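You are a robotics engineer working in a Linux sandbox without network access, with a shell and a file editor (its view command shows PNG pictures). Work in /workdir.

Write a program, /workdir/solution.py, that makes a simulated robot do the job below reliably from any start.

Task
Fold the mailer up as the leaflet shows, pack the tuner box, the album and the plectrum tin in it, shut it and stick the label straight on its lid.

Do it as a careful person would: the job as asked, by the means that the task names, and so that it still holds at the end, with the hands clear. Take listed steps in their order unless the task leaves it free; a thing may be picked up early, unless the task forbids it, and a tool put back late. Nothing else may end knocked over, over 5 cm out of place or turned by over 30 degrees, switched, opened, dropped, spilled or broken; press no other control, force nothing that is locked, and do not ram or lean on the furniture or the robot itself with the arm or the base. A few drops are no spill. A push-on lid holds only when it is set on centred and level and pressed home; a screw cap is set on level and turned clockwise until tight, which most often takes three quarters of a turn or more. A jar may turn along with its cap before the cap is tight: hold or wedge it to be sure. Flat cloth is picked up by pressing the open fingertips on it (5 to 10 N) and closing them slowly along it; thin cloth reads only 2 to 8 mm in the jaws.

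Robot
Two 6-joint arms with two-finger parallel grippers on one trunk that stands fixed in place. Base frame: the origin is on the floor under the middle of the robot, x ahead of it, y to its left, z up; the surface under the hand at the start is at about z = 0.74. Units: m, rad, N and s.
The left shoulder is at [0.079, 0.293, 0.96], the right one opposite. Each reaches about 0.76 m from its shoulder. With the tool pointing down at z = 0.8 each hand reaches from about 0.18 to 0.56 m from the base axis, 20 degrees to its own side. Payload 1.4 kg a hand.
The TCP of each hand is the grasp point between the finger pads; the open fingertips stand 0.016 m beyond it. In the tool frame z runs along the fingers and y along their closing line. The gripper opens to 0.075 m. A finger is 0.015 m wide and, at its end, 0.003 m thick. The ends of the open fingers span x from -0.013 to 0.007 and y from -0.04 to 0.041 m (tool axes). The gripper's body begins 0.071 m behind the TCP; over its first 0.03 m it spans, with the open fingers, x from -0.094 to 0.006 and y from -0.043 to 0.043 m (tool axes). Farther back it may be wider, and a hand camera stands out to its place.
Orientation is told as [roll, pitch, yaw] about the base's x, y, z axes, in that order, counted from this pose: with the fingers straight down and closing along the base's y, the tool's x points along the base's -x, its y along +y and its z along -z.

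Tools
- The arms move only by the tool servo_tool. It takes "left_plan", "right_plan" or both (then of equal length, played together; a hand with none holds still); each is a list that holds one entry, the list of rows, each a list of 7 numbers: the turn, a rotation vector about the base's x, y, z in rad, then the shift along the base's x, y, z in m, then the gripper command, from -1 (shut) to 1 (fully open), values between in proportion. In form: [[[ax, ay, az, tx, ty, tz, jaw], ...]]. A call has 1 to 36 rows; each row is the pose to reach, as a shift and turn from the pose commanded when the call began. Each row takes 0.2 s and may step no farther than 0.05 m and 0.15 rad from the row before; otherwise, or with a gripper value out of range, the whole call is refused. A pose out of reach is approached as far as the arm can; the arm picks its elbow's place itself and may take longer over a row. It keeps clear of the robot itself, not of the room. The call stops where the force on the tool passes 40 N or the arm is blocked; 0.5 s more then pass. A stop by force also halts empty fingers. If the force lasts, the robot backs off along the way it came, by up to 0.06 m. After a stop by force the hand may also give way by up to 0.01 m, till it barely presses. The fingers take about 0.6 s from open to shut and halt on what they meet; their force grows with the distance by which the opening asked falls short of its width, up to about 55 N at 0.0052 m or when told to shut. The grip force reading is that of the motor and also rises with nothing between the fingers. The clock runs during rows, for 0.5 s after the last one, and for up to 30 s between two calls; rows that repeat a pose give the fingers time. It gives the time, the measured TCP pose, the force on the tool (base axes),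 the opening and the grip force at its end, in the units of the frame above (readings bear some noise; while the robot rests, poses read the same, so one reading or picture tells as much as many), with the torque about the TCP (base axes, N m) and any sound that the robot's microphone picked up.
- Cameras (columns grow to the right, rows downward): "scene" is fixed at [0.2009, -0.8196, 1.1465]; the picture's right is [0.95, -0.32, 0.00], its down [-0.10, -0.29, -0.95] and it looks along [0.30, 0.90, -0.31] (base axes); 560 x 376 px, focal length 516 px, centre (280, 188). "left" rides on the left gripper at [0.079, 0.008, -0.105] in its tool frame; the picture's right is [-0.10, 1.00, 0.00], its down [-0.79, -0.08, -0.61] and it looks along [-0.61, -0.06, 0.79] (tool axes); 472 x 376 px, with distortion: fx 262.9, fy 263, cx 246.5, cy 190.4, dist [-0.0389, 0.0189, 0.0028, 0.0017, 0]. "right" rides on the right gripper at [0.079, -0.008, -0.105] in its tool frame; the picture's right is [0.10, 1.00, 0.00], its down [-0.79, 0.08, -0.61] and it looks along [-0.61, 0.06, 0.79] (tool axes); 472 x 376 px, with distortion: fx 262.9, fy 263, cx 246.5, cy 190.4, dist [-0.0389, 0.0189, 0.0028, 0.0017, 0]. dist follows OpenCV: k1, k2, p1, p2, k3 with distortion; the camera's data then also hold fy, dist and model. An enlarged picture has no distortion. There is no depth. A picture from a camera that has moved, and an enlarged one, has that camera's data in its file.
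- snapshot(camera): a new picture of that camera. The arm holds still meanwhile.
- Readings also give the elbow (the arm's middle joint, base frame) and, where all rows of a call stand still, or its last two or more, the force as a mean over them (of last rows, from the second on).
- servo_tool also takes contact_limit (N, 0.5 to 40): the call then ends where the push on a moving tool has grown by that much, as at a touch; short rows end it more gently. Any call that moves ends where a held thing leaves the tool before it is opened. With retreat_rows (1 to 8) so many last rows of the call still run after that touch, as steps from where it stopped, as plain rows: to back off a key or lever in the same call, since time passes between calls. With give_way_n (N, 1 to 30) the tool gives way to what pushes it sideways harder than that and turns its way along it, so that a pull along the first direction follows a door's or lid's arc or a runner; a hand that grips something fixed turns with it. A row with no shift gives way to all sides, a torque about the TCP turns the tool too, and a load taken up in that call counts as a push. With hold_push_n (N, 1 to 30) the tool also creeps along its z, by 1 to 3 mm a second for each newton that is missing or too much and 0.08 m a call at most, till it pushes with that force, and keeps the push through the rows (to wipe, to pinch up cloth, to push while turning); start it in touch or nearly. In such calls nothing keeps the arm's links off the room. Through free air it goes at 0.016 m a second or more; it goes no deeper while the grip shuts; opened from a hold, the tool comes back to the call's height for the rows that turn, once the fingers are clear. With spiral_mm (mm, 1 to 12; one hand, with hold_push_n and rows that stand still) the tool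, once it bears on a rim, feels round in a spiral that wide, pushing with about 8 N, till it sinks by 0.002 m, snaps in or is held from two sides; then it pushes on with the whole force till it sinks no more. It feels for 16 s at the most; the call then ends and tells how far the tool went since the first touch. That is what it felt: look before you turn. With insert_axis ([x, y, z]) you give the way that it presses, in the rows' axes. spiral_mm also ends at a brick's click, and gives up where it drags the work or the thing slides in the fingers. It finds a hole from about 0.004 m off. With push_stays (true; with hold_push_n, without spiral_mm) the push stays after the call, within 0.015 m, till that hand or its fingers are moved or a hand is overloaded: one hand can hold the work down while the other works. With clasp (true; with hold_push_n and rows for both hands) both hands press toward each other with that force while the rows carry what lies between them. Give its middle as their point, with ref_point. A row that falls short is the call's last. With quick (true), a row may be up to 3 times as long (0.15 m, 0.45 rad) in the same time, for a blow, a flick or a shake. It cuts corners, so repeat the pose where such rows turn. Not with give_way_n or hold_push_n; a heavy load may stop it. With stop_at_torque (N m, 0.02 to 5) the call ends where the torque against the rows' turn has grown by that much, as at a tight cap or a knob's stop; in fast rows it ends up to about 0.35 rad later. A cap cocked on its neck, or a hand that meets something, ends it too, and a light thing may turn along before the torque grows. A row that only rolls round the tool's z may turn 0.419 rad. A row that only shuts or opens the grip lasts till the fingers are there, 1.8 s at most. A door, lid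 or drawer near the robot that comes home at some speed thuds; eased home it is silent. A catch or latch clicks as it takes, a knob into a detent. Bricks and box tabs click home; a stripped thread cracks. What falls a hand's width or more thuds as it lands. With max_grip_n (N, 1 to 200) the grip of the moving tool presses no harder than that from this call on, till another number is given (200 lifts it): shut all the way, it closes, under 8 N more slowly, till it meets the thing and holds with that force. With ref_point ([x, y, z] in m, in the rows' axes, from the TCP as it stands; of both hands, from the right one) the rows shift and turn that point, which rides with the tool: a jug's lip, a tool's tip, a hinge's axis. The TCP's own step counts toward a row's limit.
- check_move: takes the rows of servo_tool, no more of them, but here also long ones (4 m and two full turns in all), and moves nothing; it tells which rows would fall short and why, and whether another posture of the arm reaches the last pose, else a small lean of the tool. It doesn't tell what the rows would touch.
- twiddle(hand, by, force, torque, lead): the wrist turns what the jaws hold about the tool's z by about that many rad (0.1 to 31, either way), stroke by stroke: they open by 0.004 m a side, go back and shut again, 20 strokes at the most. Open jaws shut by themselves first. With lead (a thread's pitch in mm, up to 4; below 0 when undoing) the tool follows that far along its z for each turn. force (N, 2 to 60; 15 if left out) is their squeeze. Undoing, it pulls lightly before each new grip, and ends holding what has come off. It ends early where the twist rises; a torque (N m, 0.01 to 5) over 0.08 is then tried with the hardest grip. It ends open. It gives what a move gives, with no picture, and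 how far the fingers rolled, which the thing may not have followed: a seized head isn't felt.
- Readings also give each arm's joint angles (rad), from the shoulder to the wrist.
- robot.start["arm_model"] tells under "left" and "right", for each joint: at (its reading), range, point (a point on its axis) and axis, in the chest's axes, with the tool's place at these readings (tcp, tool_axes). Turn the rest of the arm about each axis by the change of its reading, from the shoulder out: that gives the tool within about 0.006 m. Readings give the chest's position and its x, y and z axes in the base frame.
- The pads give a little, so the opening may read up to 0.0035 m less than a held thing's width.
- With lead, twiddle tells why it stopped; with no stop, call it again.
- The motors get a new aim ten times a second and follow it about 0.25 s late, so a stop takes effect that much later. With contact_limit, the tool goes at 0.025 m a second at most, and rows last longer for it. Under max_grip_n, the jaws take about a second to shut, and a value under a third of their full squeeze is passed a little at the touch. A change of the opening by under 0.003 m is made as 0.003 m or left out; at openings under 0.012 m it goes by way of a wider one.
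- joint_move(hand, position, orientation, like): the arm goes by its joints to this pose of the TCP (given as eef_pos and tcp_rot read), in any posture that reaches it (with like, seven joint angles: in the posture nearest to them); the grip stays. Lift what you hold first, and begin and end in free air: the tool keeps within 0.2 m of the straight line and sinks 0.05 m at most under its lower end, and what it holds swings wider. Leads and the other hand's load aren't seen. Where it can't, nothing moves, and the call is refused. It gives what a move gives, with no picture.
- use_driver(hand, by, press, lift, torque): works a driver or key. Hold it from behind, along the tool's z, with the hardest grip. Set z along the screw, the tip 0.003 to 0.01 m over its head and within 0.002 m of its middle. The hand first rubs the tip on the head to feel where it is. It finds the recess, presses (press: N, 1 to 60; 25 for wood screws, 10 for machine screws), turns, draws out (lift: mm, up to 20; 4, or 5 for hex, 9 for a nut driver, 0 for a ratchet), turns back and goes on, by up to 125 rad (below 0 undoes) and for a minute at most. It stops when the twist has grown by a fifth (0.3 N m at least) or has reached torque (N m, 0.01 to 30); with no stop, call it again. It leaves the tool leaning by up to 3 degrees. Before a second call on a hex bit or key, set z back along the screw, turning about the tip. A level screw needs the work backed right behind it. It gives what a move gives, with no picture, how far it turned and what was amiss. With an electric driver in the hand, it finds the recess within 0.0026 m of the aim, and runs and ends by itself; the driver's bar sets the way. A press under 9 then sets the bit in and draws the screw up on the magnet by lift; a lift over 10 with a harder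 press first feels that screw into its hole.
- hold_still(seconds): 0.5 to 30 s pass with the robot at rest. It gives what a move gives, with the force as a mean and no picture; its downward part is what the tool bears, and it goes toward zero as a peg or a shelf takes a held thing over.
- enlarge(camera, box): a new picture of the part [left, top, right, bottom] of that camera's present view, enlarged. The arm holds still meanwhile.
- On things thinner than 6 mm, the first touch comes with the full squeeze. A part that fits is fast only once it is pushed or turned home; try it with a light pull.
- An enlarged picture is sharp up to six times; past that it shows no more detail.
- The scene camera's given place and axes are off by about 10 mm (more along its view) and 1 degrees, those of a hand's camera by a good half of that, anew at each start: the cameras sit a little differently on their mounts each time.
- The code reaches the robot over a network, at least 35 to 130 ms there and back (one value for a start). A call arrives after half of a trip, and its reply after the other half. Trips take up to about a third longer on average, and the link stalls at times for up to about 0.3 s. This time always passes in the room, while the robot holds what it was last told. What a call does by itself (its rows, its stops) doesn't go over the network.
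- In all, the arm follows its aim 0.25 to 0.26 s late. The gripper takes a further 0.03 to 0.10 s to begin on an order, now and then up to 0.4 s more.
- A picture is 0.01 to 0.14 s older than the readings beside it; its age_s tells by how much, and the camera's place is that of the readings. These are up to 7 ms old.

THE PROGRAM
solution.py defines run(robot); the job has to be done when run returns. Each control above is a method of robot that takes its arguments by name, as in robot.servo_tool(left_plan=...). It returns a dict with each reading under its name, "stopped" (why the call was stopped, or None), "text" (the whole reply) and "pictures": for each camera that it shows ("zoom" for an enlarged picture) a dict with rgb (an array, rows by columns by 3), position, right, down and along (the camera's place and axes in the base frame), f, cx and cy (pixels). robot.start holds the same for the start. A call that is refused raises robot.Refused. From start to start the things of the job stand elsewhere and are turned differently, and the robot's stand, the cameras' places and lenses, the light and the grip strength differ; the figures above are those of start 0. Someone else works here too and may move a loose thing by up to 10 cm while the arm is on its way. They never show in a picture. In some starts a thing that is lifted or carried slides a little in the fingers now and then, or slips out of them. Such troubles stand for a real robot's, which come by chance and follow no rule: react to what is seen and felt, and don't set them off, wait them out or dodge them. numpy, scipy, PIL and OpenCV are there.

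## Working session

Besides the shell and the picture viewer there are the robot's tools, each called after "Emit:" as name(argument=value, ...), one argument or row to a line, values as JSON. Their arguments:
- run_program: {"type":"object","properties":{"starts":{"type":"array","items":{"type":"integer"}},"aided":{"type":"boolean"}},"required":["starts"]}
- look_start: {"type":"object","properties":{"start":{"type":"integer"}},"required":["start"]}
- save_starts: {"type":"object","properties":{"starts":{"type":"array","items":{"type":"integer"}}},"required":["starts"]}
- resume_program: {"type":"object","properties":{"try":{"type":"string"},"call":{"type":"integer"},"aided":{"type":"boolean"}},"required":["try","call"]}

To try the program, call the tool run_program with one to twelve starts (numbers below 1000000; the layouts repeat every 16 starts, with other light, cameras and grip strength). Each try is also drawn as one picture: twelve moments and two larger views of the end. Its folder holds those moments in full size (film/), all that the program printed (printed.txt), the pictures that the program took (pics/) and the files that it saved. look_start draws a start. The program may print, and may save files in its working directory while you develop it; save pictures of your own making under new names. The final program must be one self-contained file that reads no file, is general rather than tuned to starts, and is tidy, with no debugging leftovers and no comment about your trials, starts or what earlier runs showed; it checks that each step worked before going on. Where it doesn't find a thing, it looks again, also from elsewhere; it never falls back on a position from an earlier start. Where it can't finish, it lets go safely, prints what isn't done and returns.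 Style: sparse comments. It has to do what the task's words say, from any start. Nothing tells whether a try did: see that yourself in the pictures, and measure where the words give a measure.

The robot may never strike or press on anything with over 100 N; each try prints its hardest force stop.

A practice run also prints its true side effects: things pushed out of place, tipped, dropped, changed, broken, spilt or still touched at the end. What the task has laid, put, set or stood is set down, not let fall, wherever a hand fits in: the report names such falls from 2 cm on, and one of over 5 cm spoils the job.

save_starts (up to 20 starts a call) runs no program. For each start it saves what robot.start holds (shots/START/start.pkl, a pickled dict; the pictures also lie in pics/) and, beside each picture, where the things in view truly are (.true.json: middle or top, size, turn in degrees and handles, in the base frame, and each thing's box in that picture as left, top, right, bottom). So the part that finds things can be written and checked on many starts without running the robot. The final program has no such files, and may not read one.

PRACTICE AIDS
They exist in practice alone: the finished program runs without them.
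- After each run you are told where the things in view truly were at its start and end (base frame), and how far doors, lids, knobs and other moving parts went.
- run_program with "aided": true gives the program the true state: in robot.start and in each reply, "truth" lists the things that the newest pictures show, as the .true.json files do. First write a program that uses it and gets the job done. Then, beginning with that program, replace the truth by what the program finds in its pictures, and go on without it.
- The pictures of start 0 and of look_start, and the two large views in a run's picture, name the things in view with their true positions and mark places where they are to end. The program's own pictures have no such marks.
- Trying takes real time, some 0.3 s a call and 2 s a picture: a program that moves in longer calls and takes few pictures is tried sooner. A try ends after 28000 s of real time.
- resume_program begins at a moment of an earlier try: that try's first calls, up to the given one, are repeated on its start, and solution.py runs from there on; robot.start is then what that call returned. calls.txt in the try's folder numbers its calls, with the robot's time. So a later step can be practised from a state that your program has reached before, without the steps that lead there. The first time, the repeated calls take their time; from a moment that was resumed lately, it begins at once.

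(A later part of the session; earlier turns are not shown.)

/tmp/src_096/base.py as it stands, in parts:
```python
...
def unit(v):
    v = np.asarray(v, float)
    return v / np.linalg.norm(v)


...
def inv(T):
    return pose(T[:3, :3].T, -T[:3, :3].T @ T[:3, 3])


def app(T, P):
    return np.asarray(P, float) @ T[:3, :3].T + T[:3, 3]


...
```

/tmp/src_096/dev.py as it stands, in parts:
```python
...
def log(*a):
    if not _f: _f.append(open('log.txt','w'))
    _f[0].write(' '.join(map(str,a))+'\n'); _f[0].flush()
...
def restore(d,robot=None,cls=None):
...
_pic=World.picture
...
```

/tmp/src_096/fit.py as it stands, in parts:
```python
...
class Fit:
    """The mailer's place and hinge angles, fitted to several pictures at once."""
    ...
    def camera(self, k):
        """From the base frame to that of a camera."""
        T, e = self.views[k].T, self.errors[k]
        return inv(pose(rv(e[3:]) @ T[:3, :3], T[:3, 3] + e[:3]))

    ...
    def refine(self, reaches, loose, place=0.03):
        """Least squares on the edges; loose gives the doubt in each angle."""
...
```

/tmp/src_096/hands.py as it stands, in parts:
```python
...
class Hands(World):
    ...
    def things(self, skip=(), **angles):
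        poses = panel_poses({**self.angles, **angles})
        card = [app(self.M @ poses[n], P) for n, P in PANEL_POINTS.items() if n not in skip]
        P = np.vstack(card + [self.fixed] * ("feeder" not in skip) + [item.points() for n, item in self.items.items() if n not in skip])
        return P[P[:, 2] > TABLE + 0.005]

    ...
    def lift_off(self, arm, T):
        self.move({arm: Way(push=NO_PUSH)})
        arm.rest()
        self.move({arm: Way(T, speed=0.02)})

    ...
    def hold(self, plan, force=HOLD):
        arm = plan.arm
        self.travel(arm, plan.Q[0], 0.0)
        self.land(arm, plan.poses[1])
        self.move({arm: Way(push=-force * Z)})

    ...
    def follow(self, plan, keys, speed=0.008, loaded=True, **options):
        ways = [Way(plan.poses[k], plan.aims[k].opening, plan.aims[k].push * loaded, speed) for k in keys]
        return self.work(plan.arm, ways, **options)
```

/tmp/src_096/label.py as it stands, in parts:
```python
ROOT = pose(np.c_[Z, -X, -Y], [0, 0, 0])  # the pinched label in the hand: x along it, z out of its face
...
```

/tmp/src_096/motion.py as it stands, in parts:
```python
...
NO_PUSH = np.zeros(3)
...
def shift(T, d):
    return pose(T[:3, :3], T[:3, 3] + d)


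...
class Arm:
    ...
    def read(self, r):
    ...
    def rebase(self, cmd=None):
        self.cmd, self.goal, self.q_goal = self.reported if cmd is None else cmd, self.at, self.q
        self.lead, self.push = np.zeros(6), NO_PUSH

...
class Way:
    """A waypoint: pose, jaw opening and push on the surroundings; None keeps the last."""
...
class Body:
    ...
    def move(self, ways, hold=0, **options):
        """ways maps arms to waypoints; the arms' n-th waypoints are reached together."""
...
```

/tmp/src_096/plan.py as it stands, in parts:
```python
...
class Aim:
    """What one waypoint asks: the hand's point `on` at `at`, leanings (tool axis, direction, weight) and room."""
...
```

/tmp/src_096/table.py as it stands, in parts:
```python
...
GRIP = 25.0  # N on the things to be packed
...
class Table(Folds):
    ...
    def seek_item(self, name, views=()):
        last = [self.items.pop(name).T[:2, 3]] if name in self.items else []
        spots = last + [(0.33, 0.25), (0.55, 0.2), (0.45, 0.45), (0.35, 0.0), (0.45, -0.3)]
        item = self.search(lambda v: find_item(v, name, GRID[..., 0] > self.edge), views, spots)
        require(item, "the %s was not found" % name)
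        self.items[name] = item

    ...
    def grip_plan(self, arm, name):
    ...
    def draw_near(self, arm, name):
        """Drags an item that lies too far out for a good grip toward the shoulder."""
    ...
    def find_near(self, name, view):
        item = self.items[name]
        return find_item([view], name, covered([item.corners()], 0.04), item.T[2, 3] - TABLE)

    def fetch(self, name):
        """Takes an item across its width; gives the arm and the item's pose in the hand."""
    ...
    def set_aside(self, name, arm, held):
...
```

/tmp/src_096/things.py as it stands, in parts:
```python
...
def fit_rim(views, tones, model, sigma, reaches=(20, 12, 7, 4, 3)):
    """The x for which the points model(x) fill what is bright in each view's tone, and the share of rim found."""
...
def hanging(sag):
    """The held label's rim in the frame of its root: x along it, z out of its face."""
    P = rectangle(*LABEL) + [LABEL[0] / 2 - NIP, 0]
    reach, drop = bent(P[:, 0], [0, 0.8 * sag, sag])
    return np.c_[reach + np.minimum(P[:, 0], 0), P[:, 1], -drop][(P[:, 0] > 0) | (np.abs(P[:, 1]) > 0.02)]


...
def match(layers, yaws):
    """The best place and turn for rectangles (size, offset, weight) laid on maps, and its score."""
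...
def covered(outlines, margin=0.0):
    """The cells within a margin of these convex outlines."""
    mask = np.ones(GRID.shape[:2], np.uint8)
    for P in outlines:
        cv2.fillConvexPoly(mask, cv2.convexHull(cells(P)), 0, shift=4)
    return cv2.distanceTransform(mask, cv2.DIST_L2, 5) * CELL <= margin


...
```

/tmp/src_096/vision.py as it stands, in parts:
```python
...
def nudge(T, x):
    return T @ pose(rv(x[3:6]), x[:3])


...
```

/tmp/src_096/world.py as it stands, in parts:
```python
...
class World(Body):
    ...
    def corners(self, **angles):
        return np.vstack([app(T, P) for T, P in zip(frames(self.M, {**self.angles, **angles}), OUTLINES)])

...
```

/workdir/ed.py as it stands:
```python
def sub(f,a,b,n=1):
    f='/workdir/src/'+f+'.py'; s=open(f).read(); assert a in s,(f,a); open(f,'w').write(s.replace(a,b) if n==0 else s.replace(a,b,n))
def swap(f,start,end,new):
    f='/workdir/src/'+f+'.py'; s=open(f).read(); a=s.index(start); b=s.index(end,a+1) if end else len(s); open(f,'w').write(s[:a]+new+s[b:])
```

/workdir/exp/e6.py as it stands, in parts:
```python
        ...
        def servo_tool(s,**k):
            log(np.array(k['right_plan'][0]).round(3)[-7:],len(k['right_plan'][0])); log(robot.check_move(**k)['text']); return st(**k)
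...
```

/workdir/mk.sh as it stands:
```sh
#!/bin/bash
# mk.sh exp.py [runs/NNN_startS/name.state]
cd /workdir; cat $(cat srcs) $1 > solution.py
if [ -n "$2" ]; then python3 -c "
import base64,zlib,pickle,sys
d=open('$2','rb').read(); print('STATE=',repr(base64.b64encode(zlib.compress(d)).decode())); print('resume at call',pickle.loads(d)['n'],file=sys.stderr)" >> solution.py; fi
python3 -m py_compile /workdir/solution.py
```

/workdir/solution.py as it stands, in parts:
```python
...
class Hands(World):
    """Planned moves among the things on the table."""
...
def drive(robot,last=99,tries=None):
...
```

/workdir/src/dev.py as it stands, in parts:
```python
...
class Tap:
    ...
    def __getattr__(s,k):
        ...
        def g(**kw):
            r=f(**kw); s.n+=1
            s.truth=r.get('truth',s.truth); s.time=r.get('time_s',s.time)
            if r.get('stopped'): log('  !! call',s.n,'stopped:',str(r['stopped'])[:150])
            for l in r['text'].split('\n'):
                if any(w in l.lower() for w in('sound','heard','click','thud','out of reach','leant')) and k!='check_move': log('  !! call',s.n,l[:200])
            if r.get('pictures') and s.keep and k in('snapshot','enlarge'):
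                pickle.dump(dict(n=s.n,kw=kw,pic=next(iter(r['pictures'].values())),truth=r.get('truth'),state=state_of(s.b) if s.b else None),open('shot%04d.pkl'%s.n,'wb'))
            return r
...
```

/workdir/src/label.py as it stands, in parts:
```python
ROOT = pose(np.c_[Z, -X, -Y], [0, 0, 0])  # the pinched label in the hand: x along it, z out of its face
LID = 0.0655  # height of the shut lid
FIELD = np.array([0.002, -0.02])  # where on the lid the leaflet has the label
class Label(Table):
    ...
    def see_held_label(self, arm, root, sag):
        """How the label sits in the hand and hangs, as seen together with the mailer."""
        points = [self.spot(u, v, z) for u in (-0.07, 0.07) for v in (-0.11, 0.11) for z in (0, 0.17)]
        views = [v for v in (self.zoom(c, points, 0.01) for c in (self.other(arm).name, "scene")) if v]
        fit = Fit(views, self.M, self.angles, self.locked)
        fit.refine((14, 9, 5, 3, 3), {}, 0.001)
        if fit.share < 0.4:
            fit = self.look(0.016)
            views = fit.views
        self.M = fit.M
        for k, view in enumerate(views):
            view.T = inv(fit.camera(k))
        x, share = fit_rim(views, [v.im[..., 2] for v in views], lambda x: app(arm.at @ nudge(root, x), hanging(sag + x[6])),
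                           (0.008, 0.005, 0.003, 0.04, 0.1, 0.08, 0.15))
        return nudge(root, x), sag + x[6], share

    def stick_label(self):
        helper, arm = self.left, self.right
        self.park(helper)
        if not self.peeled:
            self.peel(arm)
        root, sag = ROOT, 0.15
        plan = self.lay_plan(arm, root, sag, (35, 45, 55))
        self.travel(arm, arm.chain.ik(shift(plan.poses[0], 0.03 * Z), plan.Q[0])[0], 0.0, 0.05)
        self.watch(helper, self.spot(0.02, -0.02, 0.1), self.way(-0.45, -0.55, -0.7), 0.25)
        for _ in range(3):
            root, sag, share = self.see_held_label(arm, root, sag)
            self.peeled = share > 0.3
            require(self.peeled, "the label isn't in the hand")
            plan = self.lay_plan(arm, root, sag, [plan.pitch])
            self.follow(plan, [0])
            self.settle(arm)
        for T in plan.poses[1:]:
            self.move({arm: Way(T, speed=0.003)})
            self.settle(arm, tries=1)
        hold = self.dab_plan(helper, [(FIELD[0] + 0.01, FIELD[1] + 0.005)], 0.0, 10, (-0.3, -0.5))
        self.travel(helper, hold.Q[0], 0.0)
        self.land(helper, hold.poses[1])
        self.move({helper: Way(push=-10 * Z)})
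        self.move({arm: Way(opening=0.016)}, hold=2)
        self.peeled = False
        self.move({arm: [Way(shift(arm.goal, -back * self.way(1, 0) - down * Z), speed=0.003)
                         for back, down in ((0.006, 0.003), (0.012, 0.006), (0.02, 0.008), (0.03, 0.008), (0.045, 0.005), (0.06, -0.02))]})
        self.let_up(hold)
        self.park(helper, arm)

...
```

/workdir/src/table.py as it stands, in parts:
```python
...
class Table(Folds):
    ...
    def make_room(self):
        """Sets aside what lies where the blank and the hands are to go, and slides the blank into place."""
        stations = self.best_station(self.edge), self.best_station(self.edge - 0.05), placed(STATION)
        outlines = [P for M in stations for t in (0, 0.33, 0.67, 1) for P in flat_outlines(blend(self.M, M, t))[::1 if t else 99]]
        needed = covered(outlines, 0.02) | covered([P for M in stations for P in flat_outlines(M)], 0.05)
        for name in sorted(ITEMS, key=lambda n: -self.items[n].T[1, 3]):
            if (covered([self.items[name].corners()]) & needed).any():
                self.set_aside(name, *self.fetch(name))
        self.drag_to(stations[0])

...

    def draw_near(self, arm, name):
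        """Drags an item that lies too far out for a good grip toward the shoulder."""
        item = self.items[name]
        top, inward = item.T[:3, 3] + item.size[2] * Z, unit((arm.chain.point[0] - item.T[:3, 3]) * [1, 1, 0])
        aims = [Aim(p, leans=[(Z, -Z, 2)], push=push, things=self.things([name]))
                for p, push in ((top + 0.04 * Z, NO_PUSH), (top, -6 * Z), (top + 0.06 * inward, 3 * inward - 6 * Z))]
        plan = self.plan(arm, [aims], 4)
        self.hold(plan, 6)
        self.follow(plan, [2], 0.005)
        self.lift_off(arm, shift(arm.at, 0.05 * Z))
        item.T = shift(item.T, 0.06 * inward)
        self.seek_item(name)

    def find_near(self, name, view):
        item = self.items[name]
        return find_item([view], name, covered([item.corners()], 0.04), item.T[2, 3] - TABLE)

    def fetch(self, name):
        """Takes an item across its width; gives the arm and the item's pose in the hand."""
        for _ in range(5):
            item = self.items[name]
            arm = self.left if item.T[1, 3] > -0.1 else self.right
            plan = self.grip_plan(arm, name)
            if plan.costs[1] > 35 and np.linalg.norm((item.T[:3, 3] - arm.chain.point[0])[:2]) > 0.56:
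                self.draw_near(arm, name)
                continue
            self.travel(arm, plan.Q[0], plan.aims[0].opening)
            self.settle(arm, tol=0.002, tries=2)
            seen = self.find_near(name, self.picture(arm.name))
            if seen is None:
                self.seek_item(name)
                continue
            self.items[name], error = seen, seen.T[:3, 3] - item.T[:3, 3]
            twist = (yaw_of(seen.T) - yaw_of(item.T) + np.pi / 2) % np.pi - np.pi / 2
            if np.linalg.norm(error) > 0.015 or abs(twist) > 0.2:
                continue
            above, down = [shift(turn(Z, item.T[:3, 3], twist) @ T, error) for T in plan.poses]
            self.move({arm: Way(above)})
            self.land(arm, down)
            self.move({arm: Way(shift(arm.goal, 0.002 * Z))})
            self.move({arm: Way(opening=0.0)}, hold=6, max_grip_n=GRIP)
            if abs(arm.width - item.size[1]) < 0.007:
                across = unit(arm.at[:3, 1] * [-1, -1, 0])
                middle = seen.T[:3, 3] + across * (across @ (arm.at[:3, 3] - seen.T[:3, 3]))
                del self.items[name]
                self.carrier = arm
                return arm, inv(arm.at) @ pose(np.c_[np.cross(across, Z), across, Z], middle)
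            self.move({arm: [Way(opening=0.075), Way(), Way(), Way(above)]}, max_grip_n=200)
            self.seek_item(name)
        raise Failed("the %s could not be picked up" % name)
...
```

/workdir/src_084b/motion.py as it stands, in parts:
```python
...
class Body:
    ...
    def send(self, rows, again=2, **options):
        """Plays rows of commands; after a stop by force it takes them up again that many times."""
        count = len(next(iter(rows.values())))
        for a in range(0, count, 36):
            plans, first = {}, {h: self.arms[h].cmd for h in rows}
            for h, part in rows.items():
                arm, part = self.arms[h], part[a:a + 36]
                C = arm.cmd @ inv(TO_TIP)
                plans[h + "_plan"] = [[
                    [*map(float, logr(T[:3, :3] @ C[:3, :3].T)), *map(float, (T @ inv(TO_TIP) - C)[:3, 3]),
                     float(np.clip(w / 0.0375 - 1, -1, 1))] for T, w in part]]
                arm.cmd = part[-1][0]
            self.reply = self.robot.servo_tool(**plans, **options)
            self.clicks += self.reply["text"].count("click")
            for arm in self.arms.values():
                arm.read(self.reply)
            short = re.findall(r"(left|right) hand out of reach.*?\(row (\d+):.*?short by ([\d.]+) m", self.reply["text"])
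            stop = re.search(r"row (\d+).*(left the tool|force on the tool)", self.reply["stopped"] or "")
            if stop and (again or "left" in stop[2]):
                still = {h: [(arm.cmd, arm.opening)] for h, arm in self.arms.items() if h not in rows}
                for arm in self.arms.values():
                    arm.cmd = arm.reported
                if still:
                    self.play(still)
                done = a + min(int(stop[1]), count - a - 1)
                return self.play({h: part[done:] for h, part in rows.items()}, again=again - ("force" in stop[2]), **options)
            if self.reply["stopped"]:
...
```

```bash
cd /workdir; cat > /tmp/hl.py <<'E'
exec(open('/workdir/lib.py').read())
def load(f):
    s=pickle.load(open(f,'rb')); b=restore(s['state']); return s,b
def getviews(fs):
    views=[]
    for f in fs:
        s,b=load(f)
        class R:
            def enlarge(self,**k): return dict(b.reply,pictures={'zoom':s['pic']})
            snapshot=enlarge
        b.robot=R(); 
        views.append(_pic(b,s['kw']['camera'],s['kw'].get('box')))
    return views,b
def prep(fs):
    views,b=getviews(fs)
    fit=Fit(views,b.M,b.angles,b.locked); fit.refine((14,9,5,3,3),{},0.001)
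    for k,v in enumerate(views): v.T=inv(fit.camera(k))
    return views,b,fit
E
grep -n "def picture" -A22 src/world.py; grep -n "def zoom" -A16 src/world.py; sed -n 1,17p src/things.py; grep -n "def find_steps" -A28 src/vision.py;  grep -n "def hull_points" -A22 src/*.py | cut -d- -f3-
```

```text
27:    def picture(self, camera, box=None):
28-        r = self.robot.snapshot(camera=camera) if box is None else self.robot.enlarge(camera=camera, box=box)
29-        return self.view_of(camera, next(iter(r["pictures"].values())))
30-
31-    def view_of(self, camera, pic):
32-        view = View(pic)
33-        view.arm = self.arms.get(camera)
34-        view.nominal = view.T
35-        if view.arm:
36-            view.on_hand, view.width = inv(view.arm.reported) @ view.T, view.arm.width
37-            view.q = view.arm.q - view.arm.zero
38-        self.place_view(view)
39-        return view
40-
41-    def place_view(self, view):
42-        arm = view.arm
43-        view.T = arm.chain.fk(view.q + arm.zero) @ nudge(view.on_hand, arm.mount) if arm else nudge(view.nominal, self.scene_fix)
44-        view.blocked[:] = 0
45-        for a in self.arms.values():
46-            hand, links = a.solids()
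47-            block(view, hand[:-2] if a is arm else hand + links, 5)
48-        if not arm:
49-            block(view, [STAND])
51:    def zoom(self, camera, points, margin=0.02):
52-        """An enlarged picture that takes in these points; None if the camera faces elsewhere."""
53-        full, arm = self.lenses[camera], self.arms.get(camera)
54-        Q = app(inv(arm.at @ nudge(full.on_hand, arm.mount) if arm else nudge(full.nominal, self.scene_fix)), np.array(points))
55-        px = full.project(Q)
56-        shown = (Q[:, 2] > 0.03) & np.all((px > 0) & (px < full.size), 1)
57-        if shown.mean() < 0.25:
58-            return None
59-        px = px[shown]
60-        half = np.ptp(px, axis=0) / 2 + margin / Q[shown, 2].mean() * full.f[0]
61-        half = min(max(np.max(half / full.size), 0.085), 0.5) * full.size
62-        mid = np.clip((px.max(0) + px.min(0)) / 2, half, full.size - half)
63-        return self.picture(camera, None if half[0] > 0.45 * full.size[0] else [int(v) for v in (*(mid - half), *(mid + half))])
64-
65-    def views(self, points, margin=0.03):
66-        return [v for v in (self.zoom(c, points, margin) for c in self.lenses) if v]
67-


LABEL = np.array([0.114, 0.076])
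NIP = 0.012  # how much of the label's length is between the fingers


def hull_points(view, P):
    """Of these points, those on the rim of their picture, with their pixels and outward normals."""
    px = view.project(app(inv(view.T), P))
    hull = cv2.convexHull(px.astype(np.float32))[:, 0]
    t = np.roll(hull, -1, 0) - hull
    n = np.c_[t[:, 1], -t[:, 0]] / (np.linalg.norm(t, axis=1)[:, None] + 1e-9)
    depth = px @ n.T - np.sum(n * hull, 1)
    i = np.flatnonzero((depth.max(1) > -0.7) & view.free(px))
    return i, px[i], n[depth[i].argmax(1)]


180:def find_steps(view, px, normal, reach, tone=None):
181-    """Along each normal, the nearest clear step from card (or what is bright in tone) to something else."""
182-    if not len(px):
183-        return px, np.zeros(0, bool)
184-    s = np.arange(-reach - 2, reach + 2.01, 0.5)
185-    line = px[:, None] + s[None, :, None] * normal[:, None]
186-    y = view.sample(view.yellow if tone is None else tone, line)
187-    drop = (y[:, :-4] - y[:, 4:]) / (np.maximum(y[:, :-4], 0) + 25) * (y[:, :-4] > 12)
188-    slope = (y[:, :-4] - y[:, 4:]) * (drop > 0.2) * view.free(line[:, 2:-2], 1)
189-    s = s[2:-2]
190-    k = np.clip(np.argmax(slope * np.exp(-0.5 * (s / (0.6 * reach)) ** 2), 1), 1, len(s) - 2)
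191-    i = np.arange(len(px))
192-    for _ in range(3):
193-        k = np.clip(k + (slope[i, k + 1] > slope[i, k]) - (slope[i, k - 1] > slope[i, k]), 1, len(s) - 2)
194-    a, b, c = slope[i, k - 1], slope[i, k], slope[i, k + 1]
195-    sub = np.clip(0.25 * (c - a) / np.maximum(2 * b - a - c, 1e-6), -0.5, 0.5)
196-    return px + (s[k] + sub)[:, None] * normal, b > 0
197-
198-
199-def nudge(T, x):
200-    return T @ pose(rv(x[3:6]), x[:3])
201-
202-
203-def fit_view(view, C0, angles, reaches=(24, 14, 8, 5, 3), sigma=(0.02, 0.08)):
204-    """The mailer's pose in one camera's frame, its covariance and the share of edges found."""
205-    x, scale = np.zeros(6), np.repeat(sigma, 3)
206-    for reach in reaches:
207-        panel, at, px, normal = visible_edges(view, frames(nudge(C0, x), angles))
208-        if len(px) < 30:
src/things.py:7:def hull_points(view, P):
    """Of these points, those on the rim of their picture, with their pixels and outward normals."""
    px = view.project(app(inv(view.T), P))
    hull = cv2.convexHull(px.astype(np.float32))[:, 0]
    t = np.roll(hull, -1, 0) - hull
    n = np.c_[t[:, 1], -t[:, 0]] / (np.linalg.norm(t, axis=1)[:, None] + 1e-9)
    depth = px @ n.T - np.sum(n * hull, 1)
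    i = np.flatnonzero((depth.max(1) > -0.7) & view.free(px))
    return i, px[i], n[depth[i].argmax(1)]


def fit_rim(views, tones, model, sigma, reaches=(20, 12, 7, 4, 3)):
    """The x for which the points model(x) fill what is bright in each view's tone, and the share of rim found."""
    sigma = np.array(sigma, float)
    x = np.zeros(len(sigma))
    for reach in reaches:
        found, count = [], 10
        for v, tone in zip(views, tones):
            i, px, normal = hull_points(v, model(x))
            seen, ok = find_steps(v, px, normal, reach, tone)
            found.append((v, i[ok], seen[ok], normal[ok]))
            count += len(i)
```

```bash
cd /workdir; cat >> /tmp/hl.py <<'E'
def fitone(views,arm,root,sag,reaches):
    x,share=fit_rim(views,[v.im[...,2] for v in views],lambda x:app(arm.at@nudge(root,x),hanging(sag+x[6])),(0.008,0.005,0.003,0.04,0.1,0.08,0.15),reaches)
    return nudge(root,x),sag+x[6],share
def show(r):
    E=inv(ROOT)@r[0]; return '%s s%.2f sh%.2f'%((E[:3,3]*1000).round(1),r[1],r[2])
for run in sys.argv[1:]:
    n18=pickle.load(open(f'/workdir/runs/{run}/s18.state','rb'))['n']
    S=[(f,pickle.load(open(f,'rb'))) for f in sorted(glob.glob(f'/workdir/runs/{run}/shot*.pkl')) if int(f[-8:-4])>n18]
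    pairs=[(a[0],c[0]) for a,c in zip(S,S[1:]) if a[1]['kw']['camera']=='left' and c[1]['kw']['camera']=='scene' and a[1]['state']['peeled']]
    root,sag=ROOT,0.15
    for fs in pairs:
        views,b,fit=prep(fs); arm=b.right
        rs=[fitone(views,arm,*st,re_) for st in ((root,sag),(ROOT,0.15)) for re_ in ((20,12,7,4,3),(7,4,3))]
        root,sag,share=max(rs,key=lambda r:r[2])
        print(run,fs[0][-8:-4],' | '.join(map(show,rs)))
E
python3 /tmp/hl.py 096_start91 096_start90 096_start84 096_start87 095_start59
```

```text
096_start91 0752 [-1.4  1.5 -0.4] s0.22 sh0.85 | [-1.4  1.5 -0.4] s0.22 sh0.85 | [-1.4  1.5 -0.4] s0.22 sh0.85 | [-1.4  1.5 -0.4] s0.22 sh0.85
096_start91 0758 [ 7.6  2.8 -0.9] s0.39 sh0.56 | [-1.3  2.7 -0.9] s0.21 sh0.68 | [-1.2  2.7 -0.9] s0.21 sh0.68 | [-1.3  2.7 -0.9] s0.21 sh0.67
096_start91 0764 [-0.5  1.7 -0.9] s0.22 sh0.76 | [-0.5  1.7 -0.9] s0.22 sh0.76 | [-0.5  1.7 -0.9] s0.22 sh0.76 | [-0.5  1.7 -0.9] s0.22 sh0.76
096_start90 0692 [27.8 -5.1  0.5] s0.14 sh0.05 | [ 0.9 -3.9  0.2] s0.18 sh0.04 | [27.8 -5.1  0.5] s0.14 sh0.05 | [ 0.9 -3.9  0.2] s0.18 sh0.04
096_start90 0727 [33.8  1.5 -0.2] s-0.03 sh0.34 | [25.3 -4.3 -0.7] s-0.19 sh0.36 | [-8.4 -4.1  0.6] s0.24 sh0.78 | [-2.3 -4.5  1.2] s0.17 sh0.53
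096_start90 0732 [-9.4 -2.2  0.6] s0.21 sh0.89 | [-9.4 -2.2  0.6] s0.22 sh0.89 | [-9.3 -2.1  0.7] s0.22 sh0.89 | [ 5.4 -2.2  0.6] s0.08 sh0.43
096_start90 0737 [-9.  -3.7  0.7] s0.21 sh0.86 | [-9.  -3.7  0.7] s0.21 sh0.86 | [-9.  -3.7  0.7] s0.22 sh0.86 | [12.7 -4.9 -1. ] s0.12 sh0.47
096_start84 0731 [-1.8  4.7  0.8] s0.20 sh0.72 | [-2.1  4.3  0.8] s0.19 sh0.72 | [-1.8  4.7  0.8] s0.20 sh0.72 | [-2.1  4.3  0.8] s0.19 sh0.72
096_start84 0736 [-1.3  5.4 -1.4] s0.21 sh0.73 | [-1.5  5.3 -1.5] s0.21 sh0.76 | [-1.4  5.4 -1.5] s0.21 sh0.76 | [-1.5  5.  -1.6] s0.21 sh0.74
096_start84 0741 [-2.2  5.6 -1. ] s0.21 sh0.76 | [-2.2  5.7 -1. ] s0.21 sh0.76 | [-2.1  5.6 -1. ] s0.21 sh0.75 | [-2.2  5.4 -1.1] s0.20 sh0.75
096_start87 0761 [-3.   5.5  2.4] s0.19 sh0.91 | [-2.9  5.5  2.4] s0.19 sh0.91 | [-3.   5.5  2.4] s0.19 sh0.91 | [-2.9  5.5  2.4] s0.19 sh0.91
096_start87 0767 [-2.7  6.4  2.3] s0.21 sh0.79 | [-2.7  6.3  2.3] s0.21 sh0.79 | [-2.7  6.3  2.2] s0.22 sh0.79 | [-2.7  6.3  2.2] s0.22 sh0.79
096_start87 0772 [-2.8  6.2  2. ] s0.22 sh0.82 | [-2.7  6.2  2. ] s0.22 sh0.81 | [-2.8  6.1  1.9] s0.22 sh0.81 | [-2.8  6.   1.8] s0.22 sh0.80
095_start59 0771 [4.9 0.2 1. ] s0.23 sh0.91 | [4.9 0.2 1. ] s0.23 sh0.91 | [4.9 0.2 1. ] s0.23 sh0.91 | [4.9 0.2 1. ] s0.23 sh0.91
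095_start59 0777 [4.1 0.7 1.6] s0.23 sh0.80 | [4.1 0.7 1.6] s0.23 sh0.80 | [4.1 0.6 1.6] s0.23 sh0.80 | [4.1 0.6 1.6] s0.23 sh0.80
095_start59 0783 [4.3 0.6 2. ] s0.23 sh0.76 | [4.3 0.7 2. ] s0.23 sh0.76 | [4.3 0.6 2. ] s0.23 sh0.76 | [4.3 0.7 2. ] s0.23 sh0.75
```

```bash
cd /workdir; for r in runs/09[56]_*; do python3 - $r <<'E'
import sys,re,numpy as np
L=[l for l in open(sys.argv[1]+'/trace.txt')]
for i,l in enumerate(L):
    m=re.match(r'(\d+) r goal \[([^]]*)\] at \[([^]]*)\] cmd \[[^]]*\] push \[([^]]*)\] F \[([^]]*)\] w ([\d.]+) q (\[[^]]*\])',l)
    if m and 0.015<float(m[6])<0.0175 and float(m[2].split()[0])<-90 and abs(float(m[2].split()[1]))<40:
        M=[x for x in open(sys.argv[1]+'/log.txt') if x.startswith('== 18')][0].split('|')[2][:22]
        print(sys.argv[1][5:],m[1],re.sub(' +',' ',m[2]),re.sub(' +',' ',m[7]),M); break
E
done
```

```text
095_start56 730 -94.2 -23.1 99.9 [ 77.1 27.1 114.4 29. 134.3 -13.2]  (0.351 0.008 -2) tune
095_start59 806 -101.8 -20.7 106.5 [ 78.8 25.9 115.2 29.2 134.9 -12.4]  

095_start65 743 -96.8 -19.1 106.9 [ 77.1 37.3 97. 50.1 135.7 -0.8]  (0.360 -0.005 -8) tun
095_start66 700 -96.3 -20.6 103.5 [ 77.4 32. 105.8 38.4 135.6 -6.2]  (0.354 0.003 -8) tune
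095_start67 755 -98.3 -21. 105.8 [ 76.4 32.9 104.5 40.9 135.8 -4.8]  (0.383 0.002 -7) albu
095_start68 861 -94.6 -20.1 102.2 [ 77.2 26.5 115.6 27.6 136.1 -13. ]  (0.382 0.013 -1) tune
095_start69 742 -98. -19.5 105.1 [ 79.2 25.1 115.6 28.5 133.4 -10.8]  (0.350 0.019 -4) tune
095_start77 769 -97.2 -18.9 108.  [ 79. 27.2 111.3 34.1 134.4 -6.9]  (0.359 0.015 -7) tune
095_start78 679 -97.1 -29. 103.6 [ 76.6 28.5 111.2 32.6 136.3 -10.1]  (0.365 0.025 -2) tune
096_start70 710 -98.4 -22.4 105.6 [ 76.9 27.9 110.5 31.7 133.4 -12.4]  (0.357 0.020 -5) tune
096_start79 762 -96.1 -20.1 107.  [ 76.5 26.5 112.9 29.1 133.7 -14.3]  (0.366 0.026 -2) tune
096_start84 766 -95.4 -25.7 104.1 [ 77.3 25.4 117.3 26.8 136.6 -12.4]  (0.382 0.020 -1) albu
096_start86 745 -100. -23.3 108.  [ 76.4 26.3 113.7 31.2 134.7 -12.6]  (0.361 0.006 -3) tune
096_start87 794 -96.3 -25.8 101.1 [ 76.9 22.3 121.7 19.5 133.5 -17.1]  (0.364 0.018 -2) tune
096_start89 750 -100. -21.1 107.4 [ 78.7 26.5 113.2 32.4 134.3 -11.6]  (0.353 0.018 -1) tune
096_start90 761 -91.3 -16.2 98.3 [ 77.7 27.8 114.4 27.2 136.3 -12.8]  (0.364 0.003 -3) albu
096_start91 787 -108.5 -21.1 117.5 [ 81. 27.9 108.9 41.5 136.3 -4. ]  (0.345 0.010 -6) tune
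096_start92 811 -96.1 -19.5 103.9 [ 76.7 28.9 110. 32.7 134.5 -11.4]  (0.370 0.006 -6) tune
```

```bash
cd /workdir; python3 - <<'E'
exec(open('/workdir/ed.py').read())
sub('label',"""        x, share = fit_rim(views, [v.im[..., 2] for v in views], lambda x: app(arm.at @ nudge(root, x), hanging(sag + x[6])),
                           (0.008, 0.005, 0.003, 0.04, 0.1, 0.08, 0.15))
        return nudge(root, x), sag + x[6], share
""","""
        def refit(root, sag, reaches):
            x, share = fit_rim(views, [v.im[..., 2] for v in views], lambda x: app(arm.at @ nudge(root, x), hanging(sag + x[6])),
                               (0.008, 0.005, 0.003, 0.04, 0.1, 0.08, 0.15), reaches)
            return nudge(root, x), sag + x[6], share
        return max((refit(*start, reaches) for start in ((root, sag), (ROOT, SAG_HELD)) for reaches in ((20, 12, 7, 4, 3), (7, 4, 3))), key=lambda r: r[2])
""")
sub('label',"LID = 0.0655","SAG_HELD = 0.2  # rad by which its far end hangs down\nLID = 0.0655")
sub('label',"root, sag = ROOT, 0.15","root, sag = ROOT, SAG_HELD")
sub('label',"(0.03, 0.008), (0.045, 0.005), (0.06, -0.02))","(0.03, 0.008), (0.04, 0.005), (0.047, -0.015))")
sub('motion',"""            plans, first = {}, {h: self.arms[h].cmd for h in rows}
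""","""            plans, first = {}, {h: self.arms[h].cmd for h in rows}
""")
sub('motion',"""            self.reply = self.robot.servo_tool(**plans, **options)
""","""            try:
                self.reply = self.robot.servo_tool(**plans, **options)
            except self.robot.Refused:
                for h in rows:
                    self.arms[h].rebase(first[h])
                raise
""")
sub('table',"""            if (covered([self.items[name].corners()]) & needed).any():
                self.set_aside(name, *self.fetch(name))
""","""            for _ in range(3):
                if (covered([self.items[name].corners()]) & needed).any():
                    self.set_aside(name, *self.fetch(name))
""")
swap('table',"    def draw_near(self, arm, name):","    def find_near(self",'''    def slide_item(self, arm, name):
        """Drags an item that lies too far out or too near the body for a good grip."""
        item = self.items[name]
        top = item.T[:3, 3] + item.size[2] * Z
        way = unit([0.36 - top[0], 0.3 * arm.side - top[1], 0])
        aims = [Aim(p, leans=[(Z, -Z, 2)], push=push, things=self.things([name]))
                for p, push in ((top + 0.04 * Z, NO_PUSH), (top, -6 * Z), (top + 0.06 * way, 3 * way - 6 * Z))]
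        plan = self.plan(arm, [aims], 4)
        self.hold(plan, 6)
        self.follow(plan, [2], 0.005)
        self.lift_off(arm, shift(arm.at, 0.05 * Z))
        item.T = shift(item.T, 0.06 * way)
        self.seek_item(name)

''')
sub('table',"""        for _ in range(5):
            item = self.items[name]
            arm = self.left if item.T[1, 3] > -0.1 else self.right
            plan = self.grip_plan(arm, name)
            if plan.costs[1] > 35 and np.linalg.norm((item.T[:3, 3] - arm.chain.point[0])[:2]) > 0.56:
                self.draw_near(arm, name)
                continue
""","""        for k in range(6):
            item = self.items[name]
            arm = self.left if item.T[1, 3] > -0.1 else self.right
            plan = self.grip_plan(arm, name)
            awkward = item.T[0, 3] < 0.26 or np.linalg.norm((item.T[:3, 3] - arm.chain.point[0])[:2]) > 0.56
            if awkward and (plan.costs[1] > 35 or k == 2):
                self.slide_item(arm, name)
                continue
""")
sub('table',"""            self.move({arm: Way(shift(arm.goal, 0.002 * Z))})
            self.move({arm: Way(opening=0.0)}, hold=6, max_grip_n=GRIP)
""","""            self.move({arm: [Way(), Way(opening=0.0)]}, hold=6, max_grip_n=GRIP)
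""")
sub('dev',"""            r=f(**kw); s.n+=1
""","""            try: r=f(**kw)
            except s.Refused as e:
                log('  !! refused after call',s.n,k,str(e)[:300]); raise
            s.n+=1
""")
sub('dev',"('sound','heard','click','thud','out of reach','leant')","('sound','heard','click','thud','out of reach','leant','short','would meet')")
E
python3 - <<'E'
import glob,re,numpy as np
# how the hand stands at item grips: z after landing, after the 2 mm raise, after closing
for f in sorted(glob.glob('/workdir/runs/096_*/trace.txt'))[:6]:
    L=[re.match(r'(\d+) ([lr]) goal \[([^]]*)\] at \[([^]]*)\] cmd \[[^]]*\] push \[([^]]*)\] F \[([^]]*)\] w ([\d.]+)',l) for l in open(f)]
    o=[]
    for a,b,c in zip(L,L[1:],L[2:]):
        if a and b and c and a[2]==b[2]==c[2]=='l' and float(b[7])>0.06 and 0.03<float(c[7])<0.052 and float(a[3].split()[2])<0:
            o.append('%s/%s/%s F%s'%(a[4].split()[2],b[4].split()[2],c[4].split()[2],a[6].split()[2]))
    print(f.split('/')[-2],o)
E
```

```text
096_start70 ['0.5/3.1/4.9 F7.2', '2.3/7.9/8.7 F12.5', '-0.5/-1.1/-0.7 F5.7', '-0.9/0.4/0.8 F14.9', '-0.7/-1.2/-1.1 F4.8', '-0.7/-1.5/-0.9 F8.1']
096_start71 ['0.1/2.3/4.6 F7.8', '-1.3/-1.1/1.5 F4.7', '-0.5/-1.9/-1.6 F0.8']
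096_start79 ['-3.4/-0.4/1. F4.', '-0.3/6.4/7. F10.3', '-1.7/-2.8/-2.3 F0.8', '-3.9/-0.6/1.6 F6.', '-2.2/-2.8/-2.6 F0.5', '-4.8/-5.4/-2.7 F2.7']
096_start80 ['-0.7/0.8/1.8 F6.4', '1.7/6.1/6.5 F13.4', '-1.6/0.4/3.3 F3.7', '-0.7/0.6/1.7 F7.7', '-1.2/-1.1/-0.7 F4.6', '-0.3/3.6/5.1 F9.2']
096_start84 ['-2.2/2.3/3. F6.2', '-2.7/-2.4/-2.2 F1.1', '-3.2/-2.5/-1.3 F3.9', '-0.5/1.6/1.9 F3.9', '-1.8/0./0.8 F5.9']
096_start86 ['0.7/4.6/5.9 F7.4', '0.8/4.6/6.4 F7.7', '-1.2/-1.8/-0.6 F3.4', '-0.6/-0.2/1.7 F5.9', '-1.7/-2.7/-2.1 F0.9', '-0.2/6.7/7.1 F8.1']
```

```bash
cd /workdir; cat exp/all.py; cat > exp/allk.py <<'E'

_follow=Hands.follow
def _split(b,plan,keys,*a,**k):
    if keys==range(3,9) and len(plan.Q)==24:
        for i in keys: r=_follow(b,plan,[i],*a,**k)
        return r
    return _follow(b,plan,keys,*a,**k)
Hands.follow=_split
def run(robot): drive(robot)
E
./mk.sh exp/allk.py; cp solution.py keep_097.py
cat dry.py | head -40
```

```text
def run(robot):
    drive(robot)
"""dry.py exp.py state : runs the program with a perfect, blind robot"""
exec(open('/workdir/lib.py').read())
class Fake:
    n=0; time=0; truth=[]; start={}
    class Refused(Exception): pass
    def hold_still(s,**k): return {}
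    def check_move(s,**k): return {'text':''}
TRACK=[]
def _fsend(b,rows,**o):
    for h,p in rows.items():
        a=b.arms[h]; a.cmd=a.reported=p[-1][0]; a.q=a.q_goal; a.at=a.goal; a.width=max(p[-1][1],getattr(b,'fake_width',0.0025)); a.force=-a.push
    b.robot.time+=0.2*len(p)+0.7; b.clicks+=1
    TRACK.append((b.left.q,b.left.width,b.right.q,b.right.width,b.M,dict(b.angles)))
    return True
Body.send=_fsend
class FakeFit:
    share=0.8; support=dict.fromkeys(NAMES,0.8); doubt=dict.fromkeys(NAMES,0.01)
World.look=lambda b,*a,**k:FakeFit
Hands.sight=lambda b,arm:b.M
def zoom(*a,**k): pass
def tshow(*a,**k): pass
def mshow(*a,**k): pass
def save(*a,**k): pass
_log=log
def log(*a):
    if a and str(a[0])=='   travel' and a[3]>0.008: return
    _log(*a)
if __name__=='__main__':
    exec(open(sys.argv[1]).read())
    def begin(robot):
        b=restore(pickle.load(open(sys.argv[2],'rb'))); b.robot=robot; return b
    t=time.time(); r=Fake(); run(r); print('dry ok: cpu %.0f s, robot %.0f s'%(time.time()-t,r.time))
```

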